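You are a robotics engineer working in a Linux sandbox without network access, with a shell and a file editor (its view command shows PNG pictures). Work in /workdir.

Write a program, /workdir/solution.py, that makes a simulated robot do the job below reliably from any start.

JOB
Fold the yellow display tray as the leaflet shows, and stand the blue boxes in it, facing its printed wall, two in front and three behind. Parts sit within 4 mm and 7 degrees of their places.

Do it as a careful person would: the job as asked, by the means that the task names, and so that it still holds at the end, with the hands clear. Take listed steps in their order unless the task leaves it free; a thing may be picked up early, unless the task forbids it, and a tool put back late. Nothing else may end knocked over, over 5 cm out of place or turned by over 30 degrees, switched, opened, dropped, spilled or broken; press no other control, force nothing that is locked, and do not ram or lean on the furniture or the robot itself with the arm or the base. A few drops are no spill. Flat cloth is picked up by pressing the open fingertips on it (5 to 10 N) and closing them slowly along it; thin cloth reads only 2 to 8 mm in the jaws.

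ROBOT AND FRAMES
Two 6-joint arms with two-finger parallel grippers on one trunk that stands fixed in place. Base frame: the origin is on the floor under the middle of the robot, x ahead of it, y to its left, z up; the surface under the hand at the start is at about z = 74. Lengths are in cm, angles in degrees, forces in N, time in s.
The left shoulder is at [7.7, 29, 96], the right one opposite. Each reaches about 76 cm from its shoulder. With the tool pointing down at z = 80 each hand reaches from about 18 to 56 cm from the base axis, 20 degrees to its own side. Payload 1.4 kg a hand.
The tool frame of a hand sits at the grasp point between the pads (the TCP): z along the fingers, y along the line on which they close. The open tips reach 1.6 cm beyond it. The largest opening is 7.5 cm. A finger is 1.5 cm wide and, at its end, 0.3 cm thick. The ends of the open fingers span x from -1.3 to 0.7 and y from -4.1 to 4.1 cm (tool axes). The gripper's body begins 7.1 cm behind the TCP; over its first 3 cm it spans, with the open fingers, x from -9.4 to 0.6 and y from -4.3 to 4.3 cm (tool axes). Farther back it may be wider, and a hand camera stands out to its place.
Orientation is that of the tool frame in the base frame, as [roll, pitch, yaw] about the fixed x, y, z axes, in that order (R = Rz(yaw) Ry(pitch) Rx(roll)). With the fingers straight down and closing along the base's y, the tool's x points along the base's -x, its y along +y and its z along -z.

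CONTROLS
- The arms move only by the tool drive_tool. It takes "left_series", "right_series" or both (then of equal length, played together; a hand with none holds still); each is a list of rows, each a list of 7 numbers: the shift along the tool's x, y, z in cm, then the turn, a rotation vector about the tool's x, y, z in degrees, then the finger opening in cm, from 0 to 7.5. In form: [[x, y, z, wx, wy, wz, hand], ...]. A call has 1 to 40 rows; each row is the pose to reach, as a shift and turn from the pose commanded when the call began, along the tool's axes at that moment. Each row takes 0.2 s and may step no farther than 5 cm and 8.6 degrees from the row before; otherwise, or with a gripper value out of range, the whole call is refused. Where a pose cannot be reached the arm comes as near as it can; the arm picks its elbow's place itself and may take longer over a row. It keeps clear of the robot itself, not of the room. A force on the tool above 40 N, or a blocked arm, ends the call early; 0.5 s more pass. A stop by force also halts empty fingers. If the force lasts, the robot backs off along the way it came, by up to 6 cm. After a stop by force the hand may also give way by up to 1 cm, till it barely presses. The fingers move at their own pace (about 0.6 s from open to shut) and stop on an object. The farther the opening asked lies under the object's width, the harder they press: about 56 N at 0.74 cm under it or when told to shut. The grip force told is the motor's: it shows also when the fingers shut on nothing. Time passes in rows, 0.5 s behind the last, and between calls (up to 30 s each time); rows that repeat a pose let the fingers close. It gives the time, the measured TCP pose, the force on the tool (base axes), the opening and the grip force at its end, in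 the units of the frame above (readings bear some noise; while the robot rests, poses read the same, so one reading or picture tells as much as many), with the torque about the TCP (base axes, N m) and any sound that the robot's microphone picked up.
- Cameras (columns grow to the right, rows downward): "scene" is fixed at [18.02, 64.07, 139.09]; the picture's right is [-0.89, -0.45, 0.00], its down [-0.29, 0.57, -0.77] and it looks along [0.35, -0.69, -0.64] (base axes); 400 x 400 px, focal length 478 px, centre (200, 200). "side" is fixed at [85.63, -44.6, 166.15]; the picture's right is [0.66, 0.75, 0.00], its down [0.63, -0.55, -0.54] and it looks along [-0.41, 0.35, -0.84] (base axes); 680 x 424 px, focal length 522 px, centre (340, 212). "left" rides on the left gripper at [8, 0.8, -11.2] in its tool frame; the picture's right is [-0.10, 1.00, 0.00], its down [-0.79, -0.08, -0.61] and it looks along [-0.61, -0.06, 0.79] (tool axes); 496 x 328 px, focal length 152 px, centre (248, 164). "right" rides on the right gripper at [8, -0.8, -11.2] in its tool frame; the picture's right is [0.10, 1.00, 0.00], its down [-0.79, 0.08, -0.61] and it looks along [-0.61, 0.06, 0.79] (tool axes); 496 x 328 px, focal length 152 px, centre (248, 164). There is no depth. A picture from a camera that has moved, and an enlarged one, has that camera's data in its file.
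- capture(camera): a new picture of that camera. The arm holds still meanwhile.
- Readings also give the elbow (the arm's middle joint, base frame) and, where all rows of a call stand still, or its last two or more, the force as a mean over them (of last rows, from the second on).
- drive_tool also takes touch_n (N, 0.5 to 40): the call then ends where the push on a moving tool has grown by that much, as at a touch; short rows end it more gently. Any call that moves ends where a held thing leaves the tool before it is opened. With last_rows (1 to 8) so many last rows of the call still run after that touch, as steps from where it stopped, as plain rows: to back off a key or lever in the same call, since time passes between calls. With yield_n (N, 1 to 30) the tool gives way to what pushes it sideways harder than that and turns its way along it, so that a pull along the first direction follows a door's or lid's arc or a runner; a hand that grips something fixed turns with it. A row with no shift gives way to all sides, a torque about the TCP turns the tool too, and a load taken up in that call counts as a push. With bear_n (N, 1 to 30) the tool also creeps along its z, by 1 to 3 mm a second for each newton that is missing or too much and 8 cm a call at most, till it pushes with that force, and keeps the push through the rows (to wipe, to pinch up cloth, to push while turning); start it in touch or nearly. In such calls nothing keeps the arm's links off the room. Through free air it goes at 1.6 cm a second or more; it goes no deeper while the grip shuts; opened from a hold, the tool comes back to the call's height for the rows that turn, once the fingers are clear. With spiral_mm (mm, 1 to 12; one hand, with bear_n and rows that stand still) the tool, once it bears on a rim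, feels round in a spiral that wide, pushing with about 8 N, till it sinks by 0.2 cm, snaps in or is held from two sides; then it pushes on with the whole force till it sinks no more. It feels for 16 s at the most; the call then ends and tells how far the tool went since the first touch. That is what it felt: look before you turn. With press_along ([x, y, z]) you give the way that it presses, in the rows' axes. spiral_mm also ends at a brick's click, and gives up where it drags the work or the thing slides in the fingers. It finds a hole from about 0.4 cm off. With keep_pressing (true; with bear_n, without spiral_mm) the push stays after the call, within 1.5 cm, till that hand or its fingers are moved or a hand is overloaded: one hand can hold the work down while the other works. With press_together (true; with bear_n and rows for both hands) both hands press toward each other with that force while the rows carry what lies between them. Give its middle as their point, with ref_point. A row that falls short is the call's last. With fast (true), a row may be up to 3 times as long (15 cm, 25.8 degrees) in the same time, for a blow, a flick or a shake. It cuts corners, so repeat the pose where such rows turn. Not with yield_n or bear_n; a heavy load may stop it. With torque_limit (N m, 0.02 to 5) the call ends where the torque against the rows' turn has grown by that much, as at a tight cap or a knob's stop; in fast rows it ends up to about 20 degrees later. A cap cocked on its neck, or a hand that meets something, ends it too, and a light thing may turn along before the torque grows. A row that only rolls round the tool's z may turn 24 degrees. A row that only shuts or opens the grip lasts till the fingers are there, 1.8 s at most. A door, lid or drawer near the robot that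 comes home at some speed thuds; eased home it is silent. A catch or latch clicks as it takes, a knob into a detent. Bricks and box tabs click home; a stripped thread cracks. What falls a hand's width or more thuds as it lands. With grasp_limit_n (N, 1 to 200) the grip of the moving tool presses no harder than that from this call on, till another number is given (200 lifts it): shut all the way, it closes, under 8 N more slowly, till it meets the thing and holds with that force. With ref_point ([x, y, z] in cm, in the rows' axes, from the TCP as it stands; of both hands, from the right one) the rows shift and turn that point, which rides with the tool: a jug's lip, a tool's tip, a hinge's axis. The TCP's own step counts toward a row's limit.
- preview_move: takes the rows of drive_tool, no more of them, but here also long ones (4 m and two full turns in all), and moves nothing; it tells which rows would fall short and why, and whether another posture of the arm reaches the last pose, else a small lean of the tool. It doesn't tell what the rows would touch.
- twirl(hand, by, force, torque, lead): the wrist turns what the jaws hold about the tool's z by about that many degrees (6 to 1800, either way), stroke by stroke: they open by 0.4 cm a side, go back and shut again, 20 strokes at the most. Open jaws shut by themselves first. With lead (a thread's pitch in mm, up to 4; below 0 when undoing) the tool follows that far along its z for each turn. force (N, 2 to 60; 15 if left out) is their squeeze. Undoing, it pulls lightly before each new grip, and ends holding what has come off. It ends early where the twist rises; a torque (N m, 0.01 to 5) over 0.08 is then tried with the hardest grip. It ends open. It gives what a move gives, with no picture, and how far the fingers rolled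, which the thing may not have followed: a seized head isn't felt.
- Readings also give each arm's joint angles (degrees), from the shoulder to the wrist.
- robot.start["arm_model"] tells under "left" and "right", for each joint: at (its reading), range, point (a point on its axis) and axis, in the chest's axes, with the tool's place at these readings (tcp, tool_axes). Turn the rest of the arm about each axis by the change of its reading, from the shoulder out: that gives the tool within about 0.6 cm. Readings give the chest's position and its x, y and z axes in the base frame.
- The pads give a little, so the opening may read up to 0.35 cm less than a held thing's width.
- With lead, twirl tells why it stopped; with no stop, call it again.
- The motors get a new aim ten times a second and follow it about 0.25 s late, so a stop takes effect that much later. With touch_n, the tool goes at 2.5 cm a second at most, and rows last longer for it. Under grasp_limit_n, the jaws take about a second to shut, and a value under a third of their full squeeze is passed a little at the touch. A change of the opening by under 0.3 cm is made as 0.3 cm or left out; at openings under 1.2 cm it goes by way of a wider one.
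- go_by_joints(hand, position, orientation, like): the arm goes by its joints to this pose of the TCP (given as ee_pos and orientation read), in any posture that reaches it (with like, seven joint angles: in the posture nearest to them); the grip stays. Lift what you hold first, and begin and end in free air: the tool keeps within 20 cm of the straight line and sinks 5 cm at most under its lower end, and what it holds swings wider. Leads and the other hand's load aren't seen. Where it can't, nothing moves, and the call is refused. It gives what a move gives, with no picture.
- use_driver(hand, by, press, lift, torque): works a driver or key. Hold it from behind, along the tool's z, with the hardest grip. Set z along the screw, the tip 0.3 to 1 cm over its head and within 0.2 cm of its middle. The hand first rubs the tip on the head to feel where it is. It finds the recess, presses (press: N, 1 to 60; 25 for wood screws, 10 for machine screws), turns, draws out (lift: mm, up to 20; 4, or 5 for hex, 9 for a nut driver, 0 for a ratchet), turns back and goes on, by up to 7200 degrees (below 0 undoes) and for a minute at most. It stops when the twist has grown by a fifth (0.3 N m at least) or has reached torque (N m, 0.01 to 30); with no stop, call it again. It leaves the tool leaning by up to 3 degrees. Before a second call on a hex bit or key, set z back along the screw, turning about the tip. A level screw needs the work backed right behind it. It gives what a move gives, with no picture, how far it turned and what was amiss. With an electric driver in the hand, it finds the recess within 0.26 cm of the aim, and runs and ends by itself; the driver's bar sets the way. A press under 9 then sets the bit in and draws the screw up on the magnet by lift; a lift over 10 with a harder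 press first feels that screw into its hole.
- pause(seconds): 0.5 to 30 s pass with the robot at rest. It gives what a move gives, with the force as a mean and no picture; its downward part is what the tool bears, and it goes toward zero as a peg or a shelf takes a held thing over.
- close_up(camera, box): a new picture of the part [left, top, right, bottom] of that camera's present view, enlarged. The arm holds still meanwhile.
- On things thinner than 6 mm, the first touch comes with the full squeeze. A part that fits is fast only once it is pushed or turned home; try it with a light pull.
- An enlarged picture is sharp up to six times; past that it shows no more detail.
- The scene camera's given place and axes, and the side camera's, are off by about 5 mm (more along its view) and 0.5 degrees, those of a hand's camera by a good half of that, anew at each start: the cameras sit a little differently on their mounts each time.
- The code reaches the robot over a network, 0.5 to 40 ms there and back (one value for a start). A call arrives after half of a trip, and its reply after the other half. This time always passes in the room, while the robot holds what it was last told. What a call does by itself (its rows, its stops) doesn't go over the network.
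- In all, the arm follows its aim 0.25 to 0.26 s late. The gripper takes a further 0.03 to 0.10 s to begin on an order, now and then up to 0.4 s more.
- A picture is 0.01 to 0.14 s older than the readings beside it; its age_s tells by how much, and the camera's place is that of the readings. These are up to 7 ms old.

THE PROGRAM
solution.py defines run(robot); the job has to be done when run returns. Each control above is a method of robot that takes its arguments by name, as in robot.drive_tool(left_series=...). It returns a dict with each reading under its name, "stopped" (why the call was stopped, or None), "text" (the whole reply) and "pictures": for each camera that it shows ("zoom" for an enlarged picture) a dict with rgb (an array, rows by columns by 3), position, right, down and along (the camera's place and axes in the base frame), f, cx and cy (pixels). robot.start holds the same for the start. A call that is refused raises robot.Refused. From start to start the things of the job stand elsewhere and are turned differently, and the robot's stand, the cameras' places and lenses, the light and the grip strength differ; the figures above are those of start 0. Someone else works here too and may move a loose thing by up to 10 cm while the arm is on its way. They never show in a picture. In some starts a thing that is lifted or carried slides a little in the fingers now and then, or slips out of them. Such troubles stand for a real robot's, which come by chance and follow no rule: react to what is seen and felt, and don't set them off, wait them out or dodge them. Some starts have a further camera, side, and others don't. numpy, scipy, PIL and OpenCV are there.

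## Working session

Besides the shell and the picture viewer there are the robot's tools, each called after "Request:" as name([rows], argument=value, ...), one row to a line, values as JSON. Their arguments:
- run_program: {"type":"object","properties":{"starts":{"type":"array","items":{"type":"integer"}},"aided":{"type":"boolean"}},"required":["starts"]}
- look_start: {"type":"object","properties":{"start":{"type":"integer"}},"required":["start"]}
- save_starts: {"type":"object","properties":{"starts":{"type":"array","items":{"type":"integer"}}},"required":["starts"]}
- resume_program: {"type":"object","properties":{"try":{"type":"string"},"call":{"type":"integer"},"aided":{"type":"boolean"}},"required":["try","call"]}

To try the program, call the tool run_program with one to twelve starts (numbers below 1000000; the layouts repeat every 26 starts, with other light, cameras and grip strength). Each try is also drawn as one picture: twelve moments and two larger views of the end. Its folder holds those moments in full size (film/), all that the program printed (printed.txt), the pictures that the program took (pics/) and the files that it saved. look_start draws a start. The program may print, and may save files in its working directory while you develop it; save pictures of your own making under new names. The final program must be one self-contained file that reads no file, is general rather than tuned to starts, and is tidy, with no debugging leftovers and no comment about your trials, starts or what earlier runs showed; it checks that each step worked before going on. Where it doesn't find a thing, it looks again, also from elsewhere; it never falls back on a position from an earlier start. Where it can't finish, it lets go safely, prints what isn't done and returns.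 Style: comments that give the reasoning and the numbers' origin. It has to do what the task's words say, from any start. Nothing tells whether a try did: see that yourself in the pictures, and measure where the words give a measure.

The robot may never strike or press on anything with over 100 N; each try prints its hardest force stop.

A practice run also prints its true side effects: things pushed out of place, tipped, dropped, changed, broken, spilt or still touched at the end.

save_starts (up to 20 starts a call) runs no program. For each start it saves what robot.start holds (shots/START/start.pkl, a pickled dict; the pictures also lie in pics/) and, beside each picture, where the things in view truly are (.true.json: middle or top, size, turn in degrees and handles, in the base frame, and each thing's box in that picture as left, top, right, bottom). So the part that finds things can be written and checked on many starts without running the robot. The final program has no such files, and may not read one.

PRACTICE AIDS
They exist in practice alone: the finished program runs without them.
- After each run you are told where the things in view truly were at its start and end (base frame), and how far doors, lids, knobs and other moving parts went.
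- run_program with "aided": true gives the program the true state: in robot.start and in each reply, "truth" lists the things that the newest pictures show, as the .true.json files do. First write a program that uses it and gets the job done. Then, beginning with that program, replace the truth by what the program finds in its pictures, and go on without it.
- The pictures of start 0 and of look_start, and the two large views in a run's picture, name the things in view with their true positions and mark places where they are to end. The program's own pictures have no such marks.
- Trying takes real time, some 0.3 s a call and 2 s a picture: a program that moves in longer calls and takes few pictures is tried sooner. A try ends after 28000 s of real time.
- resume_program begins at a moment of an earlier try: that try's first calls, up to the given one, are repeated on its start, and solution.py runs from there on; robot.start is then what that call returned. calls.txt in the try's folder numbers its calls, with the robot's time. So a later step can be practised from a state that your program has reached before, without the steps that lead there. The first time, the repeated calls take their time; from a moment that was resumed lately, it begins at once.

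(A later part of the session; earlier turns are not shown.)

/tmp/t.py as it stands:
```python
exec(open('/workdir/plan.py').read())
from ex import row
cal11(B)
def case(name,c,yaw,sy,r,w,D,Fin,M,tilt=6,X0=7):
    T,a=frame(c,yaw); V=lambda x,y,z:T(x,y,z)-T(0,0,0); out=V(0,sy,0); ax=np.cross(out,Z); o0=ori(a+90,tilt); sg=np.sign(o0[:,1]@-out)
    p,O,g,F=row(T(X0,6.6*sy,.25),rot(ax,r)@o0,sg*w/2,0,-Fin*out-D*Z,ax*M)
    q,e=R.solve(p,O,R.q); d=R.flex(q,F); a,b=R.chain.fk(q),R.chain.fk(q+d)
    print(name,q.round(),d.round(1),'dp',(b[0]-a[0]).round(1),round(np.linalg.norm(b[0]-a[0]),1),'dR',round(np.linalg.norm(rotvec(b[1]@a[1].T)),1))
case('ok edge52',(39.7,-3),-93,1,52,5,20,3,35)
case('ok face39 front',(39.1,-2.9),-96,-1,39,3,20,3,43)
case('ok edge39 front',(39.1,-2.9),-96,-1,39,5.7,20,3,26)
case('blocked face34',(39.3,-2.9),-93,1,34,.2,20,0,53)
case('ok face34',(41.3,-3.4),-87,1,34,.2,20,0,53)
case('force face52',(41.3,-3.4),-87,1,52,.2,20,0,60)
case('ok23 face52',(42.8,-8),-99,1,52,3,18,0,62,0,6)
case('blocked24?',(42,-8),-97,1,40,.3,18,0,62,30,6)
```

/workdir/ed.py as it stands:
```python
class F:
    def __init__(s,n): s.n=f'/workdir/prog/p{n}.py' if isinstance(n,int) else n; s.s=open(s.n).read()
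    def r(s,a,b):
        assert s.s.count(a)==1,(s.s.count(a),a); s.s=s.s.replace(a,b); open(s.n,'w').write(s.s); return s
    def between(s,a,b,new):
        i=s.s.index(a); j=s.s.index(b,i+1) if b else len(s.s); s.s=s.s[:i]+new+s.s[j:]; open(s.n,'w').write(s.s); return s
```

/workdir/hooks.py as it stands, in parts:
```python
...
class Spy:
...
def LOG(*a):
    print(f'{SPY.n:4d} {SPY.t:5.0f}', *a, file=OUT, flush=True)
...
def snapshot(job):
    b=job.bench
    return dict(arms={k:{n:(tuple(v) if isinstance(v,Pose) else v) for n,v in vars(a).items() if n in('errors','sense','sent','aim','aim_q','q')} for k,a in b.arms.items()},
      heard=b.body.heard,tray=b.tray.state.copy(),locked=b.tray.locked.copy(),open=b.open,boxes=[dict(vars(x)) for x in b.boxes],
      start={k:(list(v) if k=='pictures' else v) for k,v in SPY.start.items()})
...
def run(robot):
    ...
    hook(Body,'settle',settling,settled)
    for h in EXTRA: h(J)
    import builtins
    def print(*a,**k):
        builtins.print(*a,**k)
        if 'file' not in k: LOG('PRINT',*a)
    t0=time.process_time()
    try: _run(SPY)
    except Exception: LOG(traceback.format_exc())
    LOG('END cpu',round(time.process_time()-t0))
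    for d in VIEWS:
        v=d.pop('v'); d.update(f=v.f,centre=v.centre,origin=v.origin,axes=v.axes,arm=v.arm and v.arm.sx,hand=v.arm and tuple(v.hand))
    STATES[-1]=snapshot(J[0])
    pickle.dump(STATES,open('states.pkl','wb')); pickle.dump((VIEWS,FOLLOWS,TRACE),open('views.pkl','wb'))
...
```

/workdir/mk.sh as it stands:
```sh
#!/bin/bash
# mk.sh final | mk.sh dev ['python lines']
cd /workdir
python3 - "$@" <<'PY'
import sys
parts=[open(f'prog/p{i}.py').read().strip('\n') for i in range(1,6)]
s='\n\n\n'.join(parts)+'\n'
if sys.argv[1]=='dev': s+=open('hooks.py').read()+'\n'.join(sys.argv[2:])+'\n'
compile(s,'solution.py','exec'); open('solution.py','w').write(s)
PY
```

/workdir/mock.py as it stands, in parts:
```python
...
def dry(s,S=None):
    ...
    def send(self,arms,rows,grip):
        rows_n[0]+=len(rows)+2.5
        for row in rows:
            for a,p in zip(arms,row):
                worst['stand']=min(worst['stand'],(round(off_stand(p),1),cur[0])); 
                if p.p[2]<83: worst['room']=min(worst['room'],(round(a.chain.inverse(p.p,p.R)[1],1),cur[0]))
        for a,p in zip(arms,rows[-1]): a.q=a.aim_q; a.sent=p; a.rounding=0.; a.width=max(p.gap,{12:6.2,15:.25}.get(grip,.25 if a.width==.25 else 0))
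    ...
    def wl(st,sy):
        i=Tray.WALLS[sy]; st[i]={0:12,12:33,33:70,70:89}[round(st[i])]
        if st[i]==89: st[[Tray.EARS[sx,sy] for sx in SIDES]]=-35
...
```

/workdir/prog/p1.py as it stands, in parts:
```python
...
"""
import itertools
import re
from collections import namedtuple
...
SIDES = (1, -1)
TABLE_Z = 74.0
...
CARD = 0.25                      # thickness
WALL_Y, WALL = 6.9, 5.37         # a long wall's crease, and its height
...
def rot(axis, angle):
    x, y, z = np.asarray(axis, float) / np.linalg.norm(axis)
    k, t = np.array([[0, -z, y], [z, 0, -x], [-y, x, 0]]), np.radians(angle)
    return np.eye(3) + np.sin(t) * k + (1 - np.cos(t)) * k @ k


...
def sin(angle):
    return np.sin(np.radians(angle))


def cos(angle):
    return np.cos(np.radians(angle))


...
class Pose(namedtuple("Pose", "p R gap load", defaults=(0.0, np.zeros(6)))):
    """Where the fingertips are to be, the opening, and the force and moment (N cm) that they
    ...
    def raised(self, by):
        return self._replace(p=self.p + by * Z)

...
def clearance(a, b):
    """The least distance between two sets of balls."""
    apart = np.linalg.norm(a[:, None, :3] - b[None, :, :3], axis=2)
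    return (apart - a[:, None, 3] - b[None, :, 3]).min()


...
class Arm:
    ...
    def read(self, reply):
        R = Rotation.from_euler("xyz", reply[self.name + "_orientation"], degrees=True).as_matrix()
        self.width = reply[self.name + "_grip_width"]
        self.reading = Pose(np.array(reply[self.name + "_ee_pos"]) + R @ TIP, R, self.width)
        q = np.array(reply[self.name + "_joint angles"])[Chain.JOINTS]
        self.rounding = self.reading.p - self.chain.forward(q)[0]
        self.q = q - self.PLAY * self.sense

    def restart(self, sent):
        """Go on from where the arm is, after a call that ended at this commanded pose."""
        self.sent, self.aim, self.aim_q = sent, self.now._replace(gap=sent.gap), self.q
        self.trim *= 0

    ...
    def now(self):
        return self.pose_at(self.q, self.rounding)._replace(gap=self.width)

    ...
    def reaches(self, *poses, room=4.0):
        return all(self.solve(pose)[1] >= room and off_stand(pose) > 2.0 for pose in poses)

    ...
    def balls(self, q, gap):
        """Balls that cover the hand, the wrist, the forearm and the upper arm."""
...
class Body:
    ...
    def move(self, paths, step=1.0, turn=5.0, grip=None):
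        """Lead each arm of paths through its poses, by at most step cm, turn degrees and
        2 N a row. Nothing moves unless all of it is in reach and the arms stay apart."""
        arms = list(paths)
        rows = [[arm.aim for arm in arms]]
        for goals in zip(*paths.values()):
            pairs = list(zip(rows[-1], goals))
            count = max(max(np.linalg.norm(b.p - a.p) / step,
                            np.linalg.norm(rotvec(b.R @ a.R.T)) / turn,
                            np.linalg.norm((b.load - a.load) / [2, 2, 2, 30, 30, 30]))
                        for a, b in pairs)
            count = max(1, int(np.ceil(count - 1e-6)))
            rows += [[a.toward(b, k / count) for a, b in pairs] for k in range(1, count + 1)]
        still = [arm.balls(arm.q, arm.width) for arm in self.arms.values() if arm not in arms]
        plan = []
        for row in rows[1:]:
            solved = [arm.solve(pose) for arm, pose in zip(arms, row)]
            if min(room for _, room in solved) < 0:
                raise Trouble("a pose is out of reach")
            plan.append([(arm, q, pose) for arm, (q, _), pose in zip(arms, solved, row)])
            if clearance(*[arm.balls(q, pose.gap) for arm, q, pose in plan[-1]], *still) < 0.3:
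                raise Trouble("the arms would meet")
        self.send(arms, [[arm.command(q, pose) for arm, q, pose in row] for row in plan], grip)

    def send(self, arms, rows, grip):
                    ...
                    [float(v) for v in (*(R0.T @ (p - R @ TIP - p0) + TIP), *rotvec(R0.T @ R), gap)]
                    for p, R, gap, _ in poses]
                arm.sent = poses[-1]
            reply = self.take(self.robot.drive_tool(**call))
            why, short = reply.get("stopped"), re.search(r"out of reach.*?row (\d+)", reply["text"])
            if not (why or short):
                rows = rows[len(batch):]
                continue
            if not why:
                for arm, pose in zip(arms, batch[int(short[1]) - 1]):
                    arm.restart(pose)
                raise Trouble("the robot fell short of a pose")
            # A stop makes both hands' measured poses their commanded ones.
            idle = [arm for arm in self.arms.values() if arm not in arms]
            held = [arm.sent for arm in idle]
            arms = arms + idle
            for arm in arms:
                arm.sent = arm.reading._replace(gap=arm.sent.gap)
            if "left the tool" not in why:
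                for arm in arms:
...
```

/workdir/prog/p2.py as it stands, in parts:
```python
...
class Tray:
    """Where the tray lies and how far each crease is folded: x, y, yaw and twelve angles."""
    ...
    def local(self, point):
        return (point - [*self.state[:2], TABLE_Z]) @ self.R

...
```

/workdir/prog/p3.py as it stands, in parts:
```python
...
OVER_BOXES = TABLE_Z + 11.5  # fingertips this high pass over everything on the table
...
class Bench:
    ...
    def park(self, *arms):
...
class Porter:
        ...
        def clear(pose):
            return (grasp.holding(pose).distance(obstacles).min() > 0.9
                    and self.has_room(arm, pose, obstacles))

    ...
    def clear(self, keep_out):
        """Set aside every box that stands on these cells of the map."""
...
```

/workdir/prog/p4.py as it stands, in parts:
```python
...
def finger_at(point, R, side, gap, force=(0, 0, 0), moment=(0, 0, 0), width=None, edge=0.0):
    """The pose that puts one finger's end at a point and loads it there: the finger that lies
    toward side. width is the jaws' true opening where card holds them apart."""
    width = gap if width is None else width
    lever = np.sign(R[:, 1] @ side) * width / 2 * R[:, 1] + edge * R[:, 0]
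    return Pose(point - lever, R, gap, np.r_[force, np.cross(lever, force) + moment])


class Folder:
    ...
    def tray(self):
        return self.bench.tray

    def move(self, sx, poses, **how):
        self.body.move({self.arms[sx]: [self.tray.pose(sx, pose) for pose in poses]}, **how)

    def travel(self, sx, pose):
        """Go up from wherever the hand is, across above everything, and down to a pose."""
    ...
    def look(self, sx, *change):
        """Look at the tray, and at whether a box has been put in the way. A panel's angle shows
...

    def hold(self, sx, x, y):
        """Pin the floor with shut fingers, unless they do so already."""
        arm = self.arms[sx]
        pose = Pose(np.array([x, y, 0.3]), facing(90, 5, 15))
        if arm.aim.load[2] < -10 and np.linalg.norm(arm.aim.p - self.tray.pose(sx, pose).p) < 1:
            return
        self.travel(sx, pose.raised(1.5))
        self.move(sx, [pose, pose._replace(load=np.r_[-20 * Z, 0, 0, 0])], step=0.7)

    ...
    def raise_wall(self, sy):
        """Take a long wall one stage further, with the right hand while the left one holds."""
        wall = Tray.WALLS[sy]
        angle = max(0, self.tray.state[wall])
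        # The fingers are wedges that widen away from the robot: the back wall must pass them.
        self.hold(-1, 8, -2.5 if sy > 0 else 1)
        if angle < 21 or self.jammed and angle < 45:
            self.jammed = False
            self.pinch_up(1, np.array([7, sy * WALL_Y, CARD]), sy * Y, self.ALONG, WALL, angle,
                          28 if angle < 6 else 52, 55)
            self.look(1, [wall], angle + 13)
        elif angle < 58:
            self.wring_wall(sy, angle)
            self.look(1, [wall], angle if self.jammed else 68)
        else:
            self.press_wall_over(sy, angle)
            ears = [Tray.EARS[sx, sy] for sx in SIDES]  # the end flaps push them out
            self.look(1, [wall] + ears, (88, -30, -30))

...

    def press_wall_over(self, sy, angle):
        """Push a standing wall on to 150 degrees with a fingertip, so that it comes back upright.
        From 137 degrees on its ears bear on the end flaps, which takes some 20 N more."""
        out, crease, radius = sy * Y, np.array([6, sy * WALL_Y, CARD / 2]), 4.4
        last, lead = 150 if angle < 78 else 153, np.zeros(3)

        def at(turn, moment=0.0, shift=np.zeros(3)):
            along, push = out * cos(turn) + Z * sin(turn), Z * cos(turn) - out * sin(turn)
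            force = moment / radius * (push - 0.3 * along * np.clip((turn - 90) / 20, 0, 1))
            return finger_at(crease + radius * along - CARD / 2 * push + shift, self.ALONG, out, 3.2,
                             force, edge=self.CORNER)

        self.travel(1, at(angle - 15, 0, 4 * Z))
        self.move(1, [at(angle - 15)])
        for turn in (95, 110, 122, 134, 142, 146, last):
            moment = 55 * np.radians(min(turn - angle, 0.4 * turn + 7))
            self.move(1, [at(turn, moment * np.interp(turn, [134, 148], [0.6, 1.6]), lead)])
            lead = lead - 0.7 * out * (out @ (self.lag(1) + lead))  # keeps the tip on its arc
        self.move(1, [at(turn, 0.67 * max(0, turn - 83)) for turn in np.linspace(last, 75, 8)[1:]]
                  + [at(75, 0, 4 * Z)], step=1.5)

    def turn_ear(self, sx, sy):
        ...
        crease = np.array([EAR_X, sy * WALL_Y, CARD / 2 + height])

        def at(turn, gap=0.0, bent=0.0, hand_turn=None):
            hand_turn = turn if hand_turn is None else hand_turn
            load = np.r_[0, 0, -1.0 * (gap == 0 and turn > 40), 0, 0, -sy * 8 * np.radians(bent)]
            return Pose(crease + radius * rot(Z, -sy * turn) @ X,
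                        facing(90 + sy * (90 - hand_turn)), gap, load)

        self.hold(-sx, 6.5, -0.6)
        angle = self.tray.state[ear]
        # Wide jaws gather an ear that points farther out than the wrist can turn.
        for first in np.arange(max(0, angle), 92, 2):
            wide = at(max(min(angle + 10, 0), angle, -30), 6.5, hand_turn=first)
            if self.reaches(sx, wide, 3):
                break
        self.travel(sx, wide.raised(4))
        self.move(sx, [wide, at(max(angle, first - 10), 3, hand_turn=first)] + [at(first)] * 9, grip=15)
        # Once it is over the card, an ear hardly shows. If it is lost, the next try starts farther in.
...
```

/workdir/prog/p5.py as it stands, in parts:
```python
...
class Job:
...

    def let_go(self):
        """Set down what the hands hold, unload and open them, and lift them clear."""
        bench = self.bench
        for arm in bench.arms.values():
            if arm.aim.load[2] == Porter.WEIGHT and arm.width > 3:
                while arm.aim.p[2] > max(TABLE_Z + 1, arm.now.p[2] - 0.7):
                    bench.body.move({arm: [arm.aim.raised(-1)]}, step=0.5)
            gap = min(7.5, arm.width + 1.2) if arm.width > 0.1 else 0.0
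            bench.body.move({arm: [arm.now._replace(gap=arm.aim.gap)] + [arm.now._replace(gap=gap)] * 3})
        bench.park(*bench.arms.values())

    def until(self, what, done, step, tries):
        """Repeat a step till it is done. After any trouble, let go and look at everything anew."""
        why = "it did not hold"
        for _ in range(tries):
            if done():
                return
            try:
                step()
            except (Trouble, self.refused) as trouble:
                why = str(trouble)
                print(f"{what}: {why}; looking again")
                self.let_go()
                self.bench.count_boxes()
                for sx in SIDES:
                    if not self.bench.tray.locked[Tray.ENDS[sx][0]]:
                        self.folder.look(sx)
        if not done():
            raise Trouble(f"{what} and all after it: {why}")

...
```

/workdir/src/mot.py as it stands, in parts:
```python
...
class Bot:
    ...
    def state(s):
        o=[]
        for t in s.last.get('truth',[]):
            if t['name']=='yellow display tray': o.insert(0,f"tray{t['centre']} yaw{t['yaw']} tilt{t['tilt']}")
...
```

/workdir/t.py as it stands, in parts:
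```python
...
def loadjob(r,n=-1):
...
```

```bash
cd /workdir && export OMP_NUM_THREADS=1 OPENBLAS_NUM_THREADS=1 && python3 - <<'E'
from ed import F
f=F(1)
f.r("import itertools\n","import contextlib\nimport itertools\n")
f.r('''            if not why:
                for arm, pose in zip(arms, batch[int(short[1]) - 1]):
                    arm.restart(pose)
''','''            if not why:  # back off a little, or the robot would refuse the next move too
                *done, last = batch[:int(short[1])]
                for arm, pose in zip(arms, last):
                    arm.sent = pose
                self.send(arms, done[:-5:-1], None)
                for arm in arms:
                    arm.restart(arm.sent)
''')
f.r('''        still = [arm.balls(arm.q, arm.width) for arm in self.arms.values() if arm not in arms]
        plan = []
''','''        balls = {arm: arm.balls(arm.aim_q, arm.aim.gap) for arm in self.arms.values()}
        plan, least = [], min(0.3, clearance(*balls.values()) - 0.3)
''')
f.r('''            if clearance(*[arm.balls(q, pose.gap) for arm, q, pose in plan[-1]], *still) < 0.3:
''','''            balls.update({arm: arm.balls(q, pose.gap) for arm, q, pose in plan[-1]})
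            if clearance(*balls.values()) < least:
''')
f=F(4)
f.r("self.hold(-1, 8, -2.5 if sy > 0 else 1)","self.hold(-1, 9.5, -2.5 if sy > 0 else 1)")
f.between("        elif angle < 58:\n","    def press_wall_over",'''        elif angle < 58 and not self.gather_wall(sy, angle):
            self.jammed = True
            self.look(1, [wall], angle)
        else:
            self.press_wall_over(sy, angle)
            ears = [Tray.EARS[sx, sy] for sx in SIDES]  # the end flaps push them out
            self.look(1, [wall] + ears, (88, -30, -30))

    def gather_wall(self, sy, angle):
        """Bring a half-raised wall upright by closing the jaws on it; returns whether it came.
        Its edge sticks to the pad, so the hand has to rise with it."""
        out = sy * Y
        gap, rise = min(7.4, WALL * cos(angle) + 2), 0.8 * WALL * (1 - sin(angle))

        def at(inside, up, roll, gap, push=0.0):
            return finger_at(np.array([6, sy * (WALL_Y - inside), CARD + up]),
                             rot(np.cross(out, Z), roll) @ self.ALONG, -out, gap, -push * Z,
                             edge=self.CORNER)

        self.travel(1, at(0.9, 2, 0, gap))
        self.move(1, [at(0.9, 0, 0, gap), at(0.9, 0, 0, gap, 12)]
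                  + [at(0.5, *stage) for stage in zip(
                      rise * np.array([0, 0.2, 0.45, 0.65, 0.8, 0.9, 1, 1]), (4, 8, 10, 10, 10, 8, 6, 4),
                      np.linspace(gap - 1.5, 0.6, 8), (12, 9, 6, 3, 1, 0, 0, 0))]
                  + [at(0.5, rise, 4, 0.6)] * 2)
        if self.arms[1].width < 1.5:
            return True
        self.move(1, [at(0.9, rise, 0, gap)] * 4 + [at(0.9, 7, 0, gap)])
        return False

''')
f.r('''        self.travel(1, at(angle - 15, 0, 4 * Z))
        self.move(1, [at(angle - 15)])
''','''        if angle >= 58:  # else it is in the jaws already
            self.travel(1, at(angle - 15, 0, 3 * Z))
            self.move(1, [at(angle - 15)])
''')
f.r('''        self.hold(-sx, 6.5, -0.6)
        angle = self.tray.state[ear]''','''        self.hold(-sx, -0.6)
        angle = self.tray.state[ear]''')
f.r("self.hold(-sx, 6.5, -0.6)","self.hold(-sx, -0.6, 6.5)").r("self.hold(-1, 9.5, -2.5 if sy > 0 else 1)","self.hold(-1, -2.5 if sy > 0 else 1, 9.5)")
f.r("        self.hold(-sx, -0.6)\n","""        # The swinging gripper overhangs the tray's middle, so the other hand holds far out.
        self.hold(-sx, -0.6, 14.0 if self.tray.state[Tray.ENDS[-sx][0]] < 15 else 7.8)
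""")
f.r("def hold(self, sx, x, y):","def hold(self, sx, y, x):").r('"""Pin the floor with shut fingers','"""Pin the card to the table with shut fingers')
f=F(5)
f.between("    def let_go(self):","    def until",'''    def let_go(self):
        """Set down what the hands hold, unload and open them, and take them clear. The working
        hand goes before the one that pins the tray, and one that is hemmed in gets another turn."""
        bench = self.bench
        arms = sorted(bench.arms.values(), key=lambda arm: arm.now.p[2], reverse=True)
        for arm in arms * 2:
            with contextlib.suppress(Trouble, self.refused):
                while arm.width > 3 > arm.aim.gap and arm.aim.p[2] > max(TABLE_Z + 1, arm.now.p[2] - 0.7):
                    bench.body.move({arm: [arm.aim.raised(-0.8)]}, step=0.5)
                if arm.aim.p[2] < OVER_BOXES - 0.5 or arm.width > arm.aim.gap + 1:
                    gap = min(7.5, arm.width + 1.2) if arm.width > 0.1 else 0.0
                    bench.body.move({arm: [arm.now._replace(gap=arm.aim.gap)]
                                     + [arm.now._replace(gap=gap)] * 3})
                    bench.rise(arm)
        with contextlib.suppress(Trouble, self.refused):
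            bench.park(*arms)

''')
import re
s=open('prog/p4.py').read()
s=s.replace("def hold(self, sx, y, x):","def hold(self, sx, x, y):").replace("self.hold(-sx, -0.6, 6.5)","self.hold(-sx, 6.5, -0.6)").replace("self.hold(-1, -2.5 if sy > 0 else 1, 9.5)","self.hold(-1, 9.5, -2.5 if sy > 0 else 1)").replace("self.hold(-sx, -0.6, 14.0 if self.tray.state[Tray.ENDS[-sx][0]] < 15 else 7.8)","self.hold(-sx, 14.0 if self.tray.state[Tray.ENDS[-sx][0]] < 15 else 7.8, -0.6)")
open('prog/p4.py','w').write(s)
F('mock.py').r("{0:12,12:33,33:70,70:89}","{0:12,12:33,33:89}")
F('hooks.py').r("LOG(traceback.format_exc())","LOG(*[l for l in traceback.format_exc().split('\\n')[-14:] if '~' not in l and '^' not in l])")
E
python3 mock.py 0 && ./mk.sh dev 'RESUME=("067_start0",243)' 'MAXGO=3' 'VERBOSE=True'
```

```text
0 6s 698s | r0(46,-30)>(53,-34) SLIDE l30(43,27)>(60,24) r0(38,-33)>(38,-44) END r20(53,-34)>T l20(60,24)>T l20(54,29)>T r20(38,-44)>T r42(68,-26)>(53,-28) r20(53,-28)>T
```

Request:
resume_program(try="067_start0", call=243, aided=true)

```text
start 0: the program ran to its end; ended at 1527 s after 542 calls; force stops 0; side effects: none; picture: runs/071_start0/film.png
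truly, at the start (base frame, cm): yellow display tray middle [50.9, -3.4, 74.1], turned -59.0 degrees; cistern block box middle [43.1, 26.6, 78.1], turned -28.0 degrees; cistern block box middle [53.5, 29.0, 78.1], turned -102.0 degrees; cistern block box middle [38.4, -32.9, 78.1], turned -128.0 degrees; cistern block box middle [46.3, -30.3, 78.1], turned -74.0 degrees; cistern block box middle [68.0, -26.2, 78.1], turned 79.0 degrees; yellow display tray left inner wall middle [40.6, 13.6, 74.1], turned to 0.0 degrees (shut 90.0, open 0.0); yellow display tray left front ear middle [35.6, 3.7, 74.1], turned to 0.0 degrees (shut 90.0, open 0.0); yellow display tray left wall top middle [42.1, 11.1, 74.1], turned to 0.0 degrees (shut 90.0, open 0.0); yellow display tray left outer wall middle [43.7, 8.6, 74.1], turned to 0.0 degrees (shut 90.0, open 0.0); yellow display tray left back ear middle [51.7, 13.5, 74.1], turned to 0.0 degrees (shut 90.0, open 0.0); yellow display tray front wall middle [42.8, -8.4, 74.1], turned to 0.0 degrees (shut 90.0, open 0.0); yellow display tray back wall middle [59.1, 1.6, 74.1], turned to 0.0 degrees (shut 90.0, open 0.0); yellow display tray right front ear middle [50.2, -20.3, 74.1], turned to 0.0 degrees (shut 90.0, open 0.0); yellow display tray right outer wall middle [58.2, -15.4, 74.1], turned to 0.0 degrees (shut 90.0, open 0.0)
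truly, at the end (base frame, cm): yellow display tray middle [40.0, -1.8, 74.1], turned -84.0 degrees; cistern block box middle [62.1, 27.5, 78.1], turned -2.0 degrees; cistern block box middle [60.4, 12.5, 78.1], turned -19.0 degrees; cistern block box middle [38.6, -44.3, 78.1], turned 155.0 degrees; cistern block box middle [53.6, -34.1, 78.1], turned 175.0 degrees; cistern block box middle [68.0, -26.2, 78.1], turned 79.0 degrees; yellow display tray right inner wall middle [42.1, -21.5, 75.1], turned to 20.6 degrees (shut 90.0, open 0.0); yellow display tray right front ear middle [33.2, -16.7, 76.2], turned to 0.0 degrees (shut 90.0, open 0.0); yellow display tray left inner wall middle [37.9, 17.8, 75.2], turned to 19.9 degrees (shut 90.0, open 0.0); yellow display tray right wall top middle [41.8, -18.7, 74.2], turned to 0.1 degrees (shut 90.0, open 0.0); yellow display tray left wall top middle [38.2, 15.1, 74.2], turned to 0.2 degrees (shut 90.0, open 0.0); yellow display tray right outer wall middle [41.5, -15.7, 74.1], turned to -0.0 degrees (shut 90.0, open 0.0); yellow display tray left front ear middle [30.1, 11.3, 76.2], turned to -0.9 degrees (shut 90.0, open 0.0); yellow display tray left outer wall middle [38.5, 12.1, 74.2], turned to 0.8 degrees (shut 90.0, open 0.0); yellow display tray left back ear middle [47.3, 12.6, 76.6], turned to -33.7 degrees (shut 90.0, open 0.0); yellow display tray right back ear middle [50.2, -14.4, 76.6], turned to -33.2 degrees (shut 90.0, open 0.0)
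truly, parts that move: yellow display tray left inner wall turns from 90 (shut) to 0 (open) degrees: 0 at the start, 0 to 20 on the way, 19.9 at the end; yellow display tray left front ear turns from 90 (shut) to 0 (open) degrees: 0 at the start, -0.9 to 0.1 on the way, -0.9 at the end; yellow display tray left wall top turns from 90 (shut) to 0 (open) degrees: 0 at the start, -0.1 to 0.2 on the way, 0.2 at the end; yellow display tray left outer wall turns from 90 (shut) to 0 (open) degrees: 0 at the start, 0 to 2.2 on the way, 0.8 at the end; yellow display tray left back ear turns from 90 (shut) to 0 (open) degrees: 0 at the start, -33.9 to 0 on the way, -33.7 at the end; yellow display tray front wall turns from 90 (shut) to 0 (open) degrees: 0 at the start, 0 to 98.5 on the way, 53.6 at the end; yellow display tray back wall turns from 90 (shut) to 0 (open) degrees: 0 at the start, 0 to 87.6 on the way, 86.7 at the end; yellow display tray right front ear turns from 90 (shut) to 0 (open) degrees: 0 at the start, 0 to 0.1 on the way, 0 at the end
Not done: raising a long wall and all after it: it did not hold
```

```bash
cd /workdir; cut -c1-150 runs/071_start0/out.txt | sed 's/trim.*//' | head -100
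```

```text
 243     0 raise_wall -1
 264   497    v1 see  (38.6 -1.5 -83.1) W 51 90 E -0 -33 -0 -35 R 2 -0 15 L 3 1 17 | d [-0.9  0.2  0.9]
 264   497 slide_home
 275   519    v3 see  (37.4 -1.4 -89.3) W 51 90 E -0 -33 -0 -35 R 2 -0 15 L 3 1 17 | d [-1.   0.1  0.7]
 275   519 slide_home
 284   538    v5 see  (37.1 -1.4 -90.4) W 51 90 E -0 -33 -0 -35 R 2 -0 15 L 3 1 17 | d [-1.   0.2  1.6]
 284   538 slide_home
 293   556    v7 see  (37.0 -1.5 -91.0) W 51 90 E -0 -33 -0 -35 R 2 -0 15 L 3 1 17 | d [-1.   0.1  1. ]
 293   556 raise_wall -1
 311   590    v9 see  (39.3 -1.6 -81.6) W 51 90 E -0 -33 -0 -35 R 2 -0 15 L 3 1 17 | d [-1.   0.2  0.4]
 311   590 slide_home
 322   613    v11 see  (37.5 -1.2 -88.6) W 51 90 E -0 -33 -0 -35 R 2 -0 15 L 3 1 17 | d [-1.   0.2  1.4]
 322   613 slide_home
 331   632    v13 see  (37.1 -1.4 -90.7) W 51 90 E -0 -33 -0 -35 R 2 -0 15 L 3 1 17 | d [-1.   0.2  1.3]
 331   632 slide_home
 340   651    v15 see  (37.0 -1.4 -91.2) W 51 90 E -0 -33 -0 -35 R 2 -0 15 L 3 1 17 | d [-0.9  0.1  0.8]
 340   651 raise_wall -1
 358   684    v17 see  (39.1 -1.6 -82.7) W 51 90 E -0 -33 -0 -35 R 2 -0 15 L 3 1 17 | d [-0.9  0.2  0.3]
 358   684 slide_home
 369   705    v19 see  (37.3 -1.3 -88.8) W 51 90 E -0 -33 -0 -35 R 2 -0 15 L 3 1 17 | d [-1.2  0.1  1.2]
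 369   705 slide_home
 378   724    v21 see  (37.0 -1.4 -90.7) W 51 90 E -0 -33 -0 -35 R 2 -0 15 L 3 1 17 | d [-1.   0.2  1.3]
 378   724 slide_home
 387   743    v23 see  (37.0 -1.5 -91.1) W 51 90 E -0 -33 -0 -35 R 2 -0 15 L 3 1 17 | d [-0.9  0.1  0.9]
 387   743 raise_wall -1
 405   776    v25 see  (39.1 -1.6 -82.9) W 51 90 E -0 -33 -0 -35 R 2 -0 15 L 3 1 17 | d [-0.9  0.2  1.1]
 405   776 slide_home
 416   798    v27 see  (37.3 -1.4 -88.9) W 51 90 E -0 -33 -0 -35 R 2 -0 15 L 3 1 17 | d [-1.1  0.1  1.1]
 416   798 slide_home
 425   817    v29 see  (37.1 -1.4 -90.4) W 51 90 E -0 -33 -0 -35 R 2 -0 15 L 3 1 17 | d [-1.   0.2  0.6]
 425   817 slide_home
 434   836    v31 see  (37.0 -1.5 -90.9) W 51 90 E -0 -33 -0 -35 R 2 -0 15 L 3 1 17 | d [-1.   0.1  1.1]
 434   836 raise_wall -1
 452   868    v33 see  (39.1 -1.7 -82.6) W 51 90 E -0 -33 -0 -35 R 2 -0 15 L 3 1 17 | d [-0.9  0.1  0.4]
 452   868 slide_home
 463   890    v35 see  (37.4 -1.3 -89.1) W 51 90 E -0 -33 -0 -35 R 2 -0 15 L 3 1 17 | d [-1.   0.1  0.9]
 463   890 slide_home
 472   909    v37 see  (37.1 -1.4 -90.4) W 51 90 E -0 -33 -0 -35 R 2 -0 15 L 3 1 17 | d [-1.   0.1  1.6]
 472   909 slide_home
 481   928    v39 see  (37.0 -1.4 -90.8) W 51 90 E -0 -33 -0 -35 R 2 -0 15 L 3 1 17 | d [-1.1  0.1  1.2]
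 481   928 raise_wall -1
 499   961    v41 see  (39.2 -1.6 -82.4) W 51 90 E -0 -33 -1 -35 R 2 -0 15 L 3 1 17 | d [-0.9  0.1  0.6]
 499   961 slide_home
 510   983    v43 see  (37.4 -1.3 -88.7) W 51 90 E -0 -33 -1 -35 R 2 -0 15 L 3 1 17 | d [-1.1  0.1  1.3]
 510   983 slide_home
 519  1002    v45 see  (37.2 -1.3 -89.9) W 51 90 E -0 -33 -1 -35 R 2 -0 15 L 3 1 17 | d [-1.   0.2  1.1]
 519  1002 slide_home
 528  1020    v47 see  (37.0 -1.4 -90.9) W 51 90 E -0 -33 -1 -35 R 2 -0 15 L 3 1 17 | d [-1.   0.2  1.1]
 528  1020 raise_wall -1
 546  1053    v49 see  (39.2 -1.7 -82.6) W 52 90 E 0 -33 -0 -35 R 2 -0 15 L 3 1 17 | d [-0.9  0.1  0.4]
 546  1053 slide_home
 557  1075    v51 see  (37.4 -1.3 -89.1) W 52 90 E 0 -33 -0 -35 R 2 -0 15 L 3 1 17 | d [-1.   0.1  0.9]
 557  1075 slide_home
 566  1094    v53 see  (37.1 -1.3 -90.4) W 52 90 E 0 -33 -0 -35 R 2 -0 15 L 3 1 17 | d [-1.   0.2  0.6]
 566  1094 slide_home
 575  1113    v55 see  (37.0 -1.3 -90.8) W 52 90 E 0 -33 -0 -35 R 2 -0 15 L 3 1 17 | d [-1.   0.2  1.2]
 575  1113 raise_wall -1
 593  1146    v57 see  (39.2 -1.7 -82.2) W 52 90 E 0 -33 -1 -35 R 2 -0 15 L 3 1 17 | d [-1.   0.1  0.8]
 593  1146 slide_home
 604  1169    v59 see  (37.4 -1.2 -88.6) W 52 90 E 0 -33 -1 -35 R 2 -0 15 L 3 1 17 | d [-1.1  0.2  1.4]
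 604  1169 slide_home
 613  1188    v61 see  (37.1 -1.4 -90.2) W 52 90 E 0 -33 -1 -35 R 2 -0 15 L 3 1 17 | d [-1.   0.1  0.8]
 613  1188 slide_home
 622  1206    v63 see  (37.0 -1.4 -90.7) W 52 90 E 0 -33 -1 -35 R 2 -0 15 L 3 1 17 | d [-1.   0.1  1.3]
 622  1206 raise_wall -1
 640  1239    v65 see  (39.1 -1.6 -82.4) W 51 90 E -0 -33 -1 -35 R 2 -0 15 L 3 1 17 | d [-1.   0.2  0.6]
 640  1239 slide_home
 651  1261    v67 see  (37.3 -1.4 -89.4) W 51 90 E -0 -33 -1 -35 R 2 -0 15 L 3 1 17 | d [-1.1  0.1  0.6]
 651  1261 slide_home
 660  1280    v69 see  (37.1 -1.3 -90.6) W 51 90 E -0 -33 -1 -35 R 2 -0 15 L 3 1 17 | d [-1.   0.2  1.4]
 660  1280 slide_home
 669  1299    v71 see  (37.0 -1.3 -90.9) W 51 90 E -0 -33 -1 -35 R 2 -0 15 L 3 1 17 | d [-1.1  0.2  1.1]
 669  1299 raise_wall -1
 687  1332    v73 see  (39.2 -1.6 -83.0) W 51 90 E -0 -33 -1 -35 R 2 -0 15 L 3 1 17 | d [-0.9  0.2  1. ]
 687  1332 slide_home
 698  1354    v75 see  (37.3 -1.2 -88.9) W 51 90 E -0 -33 -1 -35 R 2 -0 15 L 3 1 17 | d [-1.1  0.2  1.1]
 698  1354 slide_home
 707  1373    v77 see  (37.1 -1.3 -90.2) W 51 90 E -0 -33 -1 -35 R 2 -0 15 L 3 1 17 | d [-1.   0.2  0.8]
 707  1373 slide_home
 716  1392    v79 see  (37.0 -1.3 -90.8) W 51 90 E -0 -33 -1 -35 R 2 -0 15 L 3 1 17 | d [-1.   0.2  1.2]
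 716  1392 raise_wall -1
 734  1425    v81 see  (39.1 -1.6 -82.3) W 52 90 E -0 -33 -1 -35 R 2 -0 15 L 3 1 17 | d [-1.   0.2  0.7]
 734  1425 slide_home
 745  1447    v83 see  (37.5 -1.4 -88.8) W 52 90 E -0 -33 -1 -35 R 2 -0 15 L 3 1 17 | d [-1.1  0.1  1.2]
 745  1447 slide_home
 754  1466    v85 see  (37.2 -1.4 -90.2) W 52 90 E -0 -33 -1 -35 R 2 -0 15 L 3 1 17 | d [-1.1  0.1  0.8]
 754  1466 slide_home
 763  1484    v87 see  (37.0 -1.4 -90.9) W 52 90 E -0 -33 -1 -35 R 2 -0 15 L 3 1 17 | d [-1.1  0.1  1.1]
 763  1484 raise_wall -1
 781  1517    v89 see  (39.1 -1.7 -83.1) W 52 90 E -0 -33 -2 -35 R 2 -0 15 L 3 1 17 | d [-0.9  0.1  0.9]
 781  1517 PRINT Not done: raising a long wall and all after it: it did not hold
 781  1517 LET GO
 785  1527 END cpu 51
```

```bash
cd /workdir && export OMP_NUM_THREADS=1 OPENBLAS_NUM_THREADS=1; python3 - <<'E'
from ed import F
f=F(4)
f.r("self.hold(-1, 9.5,","self.hold(-1, 8.3,")
f.between("        elif angle < 58 and not self.gather_wall","    def press_wall_over",'''        elif angle < 62 - 3 * self.wrung[sy]:  # a fingertip on a lower wall would slew the tray
            self.wring_wall(sy, angle)
            self.look(1, [wall], angle if self.jammed else 65)
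        else:
            self.press_wall_over(sy, angle)
            ears = [Tray.EARS[sx, sy] for sx in SIDES]  # the end flaps push them out
            self.look(1, [wall] + ears, (88, -30, -30))

    def wring_wall(self, sy, angle):
        """Gather a half-raised wall upright between the jaws and roll it on, up to 140 degrees."""
        arm, out, crease = self.arms[1], sy * Y, np.array([7, sy * WALL_Y, CARD / 2])
        axis = np.cross(out, Z)
        gap, rise = min(7.4, WALL * cos(angle) + 2), 0.4 * WALL * (1 - sin(angle))

        def at(inside, up, roll, gap, push=0.0):
            return finger_at(crease - inside * out + (up + CARD / 2) * Z, rot(axis, roll) @ self.ALONG,
                             -out, gap, -push * Z, edge=self.CORNER)

        def astride(roll, height, share=1.0, gap=0.6):
            moment = share * 55 * np.radians(0.4 * (roll + 88) + 7) * axis
            return finger_at(crease + height * rot(axis, roll) @ Z, rot(axis, roll) @ self.ALONG,
                             -out, gap, moment=moment, width=0, edge=self.CORNER)

        # The wall's edge sticks to the pad and lifts the hand, which must not hold it down.
        self.travel(1, at(0.9, 2, 0, gap))
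        self.move(1, [at(0.9, 0, 0, gap), at(0.9, 0, 0, gap, 12)]
                  + [at(0.5, *stage) for stage in zip(
                      np.linspace(0, rise, 8), (4, 8, 10, 10, 10, 8, 6, 4),
                      np.linspace(gap - 1.5, 0.6, 8), (12, 10, 8, 6, 4, 2, 0, 0))]
                  + [at(0.5, rise, 4, 0.6)] * 2)
        self.jammed = arm.width > 1.5
        if self.jammed:
            self.move(1, [at(0.9, rise, 0, gap)] * 4 + [at(0.9, 7, 0, gap)])
            return
        self.wrung[sy] += 1
        height = np.clip(self.tray.local(arm.now.p)[2] - 0.5, 1.3, 2.5)
        roll = next((r for r in range(55, 20, -1) if self.reaches(1, astride(r, height))), 20)
        self.move(1, [astride(r, height) for r in np.linspace(4, roll, 9)], turn=6.0)
        self.move(1, [astride(roll + t * (-8 - roll), height, 1 - t) for t in np.linspace(0, 1, 9)]
                  + [astride(-8, height, 0, 2.5)] * 2 + [astride(-8, 7, 0, 2.5)], step=2.0, turn=8.0)

''')
f.r('''        if angle >= 58:  # else it is in the jaws already
            self.travel(1, at(angle - 15, 0, 3 * Z))
            self.move(1, [at(angle - 15)])
''','''        self.travel(1, at(angle - 17, 0, 3 * Z))
        self.move(1, [at(angle - 17)])
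''')
f.r("(push - 0.3 * along * np.clip((turn - 90) / 20, 0, 1))","(push - 0.3 * along)  # the downward part holds the tray")
f.r('''to be gathered
''','''to be gathered
        self.wrung = {sy: 0 for sy in SIDES}
''')
f.r("if angle < 21 or","if angle < 26 or")
F('mock.py').r("{0:12,12:33,33:89}","{0:12,12:33,33:70,70:89}")
F('hooks.py').r("""            STATES.setdefault(SPY.n,snapshot(J[0])); LOG(name""","""            COUNT[name]=COUNT.get(name,0)+1
            if COUNT[name]>{'slide_home':6,'carry':MAXCARRY}.get(name,99): raise RuntimeError('dev: too many '+name)
            STATES.setdefault(SPY.n,snapshot(J[0])); LOG(name""").r("GONE=[0]","GONE=[0]; COUNT={}; MAXCARRY=24")
from t import *
J=loadjob('070_start0'); f=J.folder
for x in (34.1,35.3,36.5,37.7,38.9):
    f.tray.state[:3]=x,-1.5,-94
    print(x,[next(r for r in range(70,10,-1) if f.reaches(1,Pose(np.array([7,sy*6.3,1.]),rot(np.cross(sy*Y,Z),r)@f.ALONG))) for sy in SIDES])
E
python3 mock.py 0 && ./mk.sh dev 'RESUME=("067_start0",243)' 'MAXGO=3' 'VERBOSE=True' 'MAXCARRY=12'
```

```text
34.1 [70, 46]
35.3 [70, 44]
36.5 [70, 42]
37.7 [70, 40]
38.9 [70, 38]
0 6s 731s | r0(46,-30)>(53,-34) SLIDE l30(43,27)>(60,24) r0(38,-33)>(38,-44) END r20(53,-34)>T l20(60,24)>T l20(54,29)>T r20(38,-44)>T r42(68,-26)>(53,-28) r20(53,-28)>T
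```

Request:
resume_program(try="067_start0", call=243, aided=true)

```text
start 0: the program ran to its end; ended at 992 s after 212 calls; force stops 0; side effects: none; picture: runs/072_start0/film.png
truly, at the start (base frame, cm): yellow display tray middle [50.9, -3.4, 74.1], turned -59.0 degrees; cistern block box middle [43.1, 26.6, 78.1], turned -28.0 degrees; cistern block box middle [53.5, 29.0, 78.1], turned -102.0 degrees; cistern block box middle [38.4, -32.9, 78.1], turned -128.0 degrees; cistern block box middle [46.3, -30.3, 78.1], turned -74.0 degrees; cistern block box middle [68.0, -26.2, 78.1], turned 79.0 degrees; yellow display tray left inner wall middle [40.6, 13.6, 74.1], turned to 0.0 degrees (shut 90.0, open 0.0); yellow display tray left front ear middle [35.6, 3.7, 74.1], turned to 0.0 degrees (shut 90.0, open 0.0); yellow display tray left wall top middle [42.1, 11.1, 74.1], turned to 0.0 degrees (shut 90.0, open 0.0); yellow display tray left outer wall middle [43.7, 8.6, 74.1], turned to 0.0 degrees (shut 90.0, open 0.0); yellow display tray left back ear middle [51.7, 13.5, 74.1], turned to 0.0 degrees (shut 90.0, open 0.0); yellow display tray front wall middle [42.8, -8.4, 74.1], turned to 0.0 degrees (shut 90.0, open 0.0); yellow display tray back wall middle [59.1, 1.6, 74.1], turned to 0.0 degrees (shut 90.0, open 0.0); yellow display tray right front ear middle [50.2, -20.3, 74.1], turned to 0.0 degrees (shut 90.0, open 0.0); yellow display tray right outer wall middle [58.2, -15.4, 74.1], turned to 0.0 degrees (shut 90.0, open 0.0)
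truly, at the end (base frame, cm): yellow display tray middle [37.6, -0.9, 74.1], turned -90.0 degrees; cistern block box middle [62.1, 27.5, 78.1], turned -2.0 degrees; cistern block box middle [60.4, 12.5, 78.1], turned -19.0 degrees; cistern block box middle [38.6, -44.3, 78.1], turned 155.0 degrees; cistern block box middle [53.6, -34.1, 78.1], turned 175.0 degrees; cistern block box middle [68.0, -26.2, 78.1], turned 79.0 degrees; yellow display tray right inner wall middle [37.5, -17.0, 78.3], turned to 68.9 degrees (shut 90.0, open 0.0); yellow display tray left inner wall middle [37.7, 18.8, 75.1], turned to 19.9 degrees (shut 90.0, open 0.0); yellow display tray right wall top middle [37.5, -17.7, 75.7], turned to 27.4 degrees (shut 90.0, open 0.0); yellow display tray left wall top middle [37.7, 16.1, 74.2], turned to 0.3 degrees (shut 90.0, open 0.0); yellow display tray right outer wall middle [37.5, -14.8, 74.8], turned to 14.0 degrees (shut 90.0, open 0.0); yellow display tray right front ear middle [33.8, -12.1, 76.6], turned to 85.1 degrees (shut 90.0, open 0.0); yellow display tray left outer wall middle [37.7, 13.1, 74.2], turned to 0.1 degrees (shut 90.0, open 0.0); yellow display tray left front ear middle [33.9, 10.4, 76.6], turned to 84.3 degrees (shut 90.0, open 0.0); yellow display tray right back ear middle [41.5, -12.0, 76.8], turned to 89.2 degrees (shut 90.0, open 0.0); yellow display tray left back ear middle [41.7, 10.4, 76.8], turned to 83.1 degrees (shut 90.0, open 0.0)
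truly, parts that move: yellow display tray left inner wall turns from 90 (shut) to 0 (open) degrees: 0 at the start, 0 to 20 on the way, 19.9 at the end; yellow display tray left front ear turns from 90 (shut) to 0 (open) degrees: 0 at the start, -77.6 to 162.5 on the way, 84.3 at the end; yellow display tray left wall top turns from 90 (shut) to 0 (open) degrees: 0 at the start, -0.1 to 0.3 on the way, 0.3 at the end; yellow display tray left outer wall turns from 90 (shut) to 0 (open) degrees: 0 at the start, 0 to 1 on the way, 0.1 at the end; yellow display tray left back ear turns from 90 (shut) to 0 (open) degrees: 0 at the start, -33.9 to 154.5 on the way, 83.1 at the end; yellow display tray front wall turns from 90 (shut) to 0 (open) degrees: 0 at the start, 0 to 160.9 on the way, 90.9 at the end; yellow display tray back wall turns from 90 (shut) to 0 (open) degrees: 0 at the start, 0 to 89.2 on the way, 87 at the end; yellow display tray right front ear turns from 90 (shut) to 0 (open) degrees: 0 at the start, -77.6 to 161.9 on the way, 85.1 at the end
Not done: locking an end wall and all after it: it did not hold
```

```bash
cd /workdir; cut -c1-150 runs/072_start0/out.txt | sed 's/trim.*//' | grep -v "settle 0.[24]" | head -80
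```

```text
 243     0 raise_wall -1
 254   482    v1 see  (36.2 -1.5 -91.9) W 33 90 E -1 -33 1 -35 R 2 -0 15 L 3 1 17 | d [-1.   0.2  1.1]
 254   482 raise_wall -1
 265   507    v3 see  (36.2 -1.6 -91.8) W 60 90 E -1 -33 1 -35 R 2 -0 15 L 3 1 17 | d [-1.   0.2  1.2]
 265   507 raise_wall -1
 280   530    v5 see  (36.5 -1.6 -91.1) W 84 90 E -22 -33 -21 -35 R 2 -0 15 L 3 1 17 | d [-0.9  0.2  0.9]
 280   530 raise_wall -1
 295   552    v7 see  (36.4 -1.6 -90.9) W 91 90 E -38 -33 -36 -35 R 2 -0 15 L 3 1 17 | d [-1.   0.2  1.1]
 295   552 turn_ear -1 -1
 309   585    v9 see  (36.4 -1.7 -91.2) W 91 90 E -38 -33 -39 -35 R 2 -0 15 L 3 1 17 | d [-1.   0.1  0.8]
 309   585 turn_ear -1 -1
 319   611    v11 see  (36.4 -1.7 -91.1) W 91 90 E -38 -33 -38 -35 R 2 -0 15 L 3 1 17 | d [-1.   0.1  0.9]
 319   611 turn_ear -1 -1
 329   636    v13 see  (36.4 -1.6 -91.2) W 91 90 E -38 -33 -38 -35 R 2 -0 15 L 3 1 17 | d [-1.   0.2  0.8]
 329   636 turn_ear -1 -1
 339   661    v15 see  (36.5 -1.6 -91.1) W 91 90 E -38 -33 -33 -35 R 2 -0 15 L 3 1 17 | d [-0.9  0.2  0.9]
 339   661 turn_ear -1 -1
 350   692    v17 see  (36.3 -1.6 -90.8) W 91 90 E -38 -33 84 -35 R 2 -0 15 L 3 1 17 | d [-1.   0.2  1.2]
 350   692 turn_ear -1 1
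 360   718    v19 see  (36.3 -1.5 -90.7) W 91 90 E -38 -33 84 84 R 2 -0 15 L 3 1 17 | d [-1.   0.3  0.3]
 360   718 turn_ear 1 -1
 375   759    v21 see  (36.3 -1.6 -90.4) W 91 90 E 84 -33 84 84 R 2 -0 15 L 3 1 17 | d [-1.   0.2  0.6]
 375   759 turn_ear 1 1
 385   784    v23 see  (36.3 -1.6 -90.3) W 91 90 E 84 84 84 84 R 2 -0 15 L 3 1 17 | d [-1.   0.2  0.7]
 385   784 close_end 1
 402   832    v25 see  (36.5 -1.6 -89.6) W 91 90 E 84 84 84 84 R 55 77 22 L 3 1 17 | d [-1.  -0.5  0.4]
 402   832        true (37.5 -1.1 -90.0) W 88 86 E - 85 84 83 R - 30 73 L 0 0 20
 402   832 close_end 1
 414   867    v27 see  (36.4 -1.2 -89.5) W 91 90 E 84 84 84 84 R 52 49 54 L 3 1 17 | d [-1.1 -0.1  0.5]
 414   867        true (37.5 -1.1 -90.0) W 90 88 E - 86 84 83 R - 30 73 L 0 0 20
 414   867 close_end 1
 426   905    v29 see  (36.5 -1.1 -89.6) W 91 90 E 84 84 84 84 R 21 49 57 L 3 1 17 | d [-1.   0.   0.4]
 426   905        true (37.5 -1.1 -90.0) W 90 87 E 85 89 84 83 R - - 74 L 0 0 20
 426   905 close_end 1
 439   944    v31 see  (36.6 -1.0 -89.4) W 91 90 E 84 84 84 84 R 23 39 47 L 3 1 17 | d [-1.  -0.1  0.6]
 439   944        true (37.6 -0.9 -90.0) W 90 88 E 85 89 84 83 R - - 58 L 0 0 20
 439   944 close_end 1
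 451   980    v33 see  (36.6 -0.8 -89.4) W 91 90 E 84 84 84 84 R 17 -3 101 L 3 1 17 | d [-1.   0.1  0.6]
 451   980        true (37.6 -0.9 -90.0) W 91 87 E 85 89 84 83 R - - 69 L 0 0 20
 451   980 PRINT Not done: locking an end wall and all after it: it did not hold
 451   980 LET GO
 455   992 END cpu 15
```

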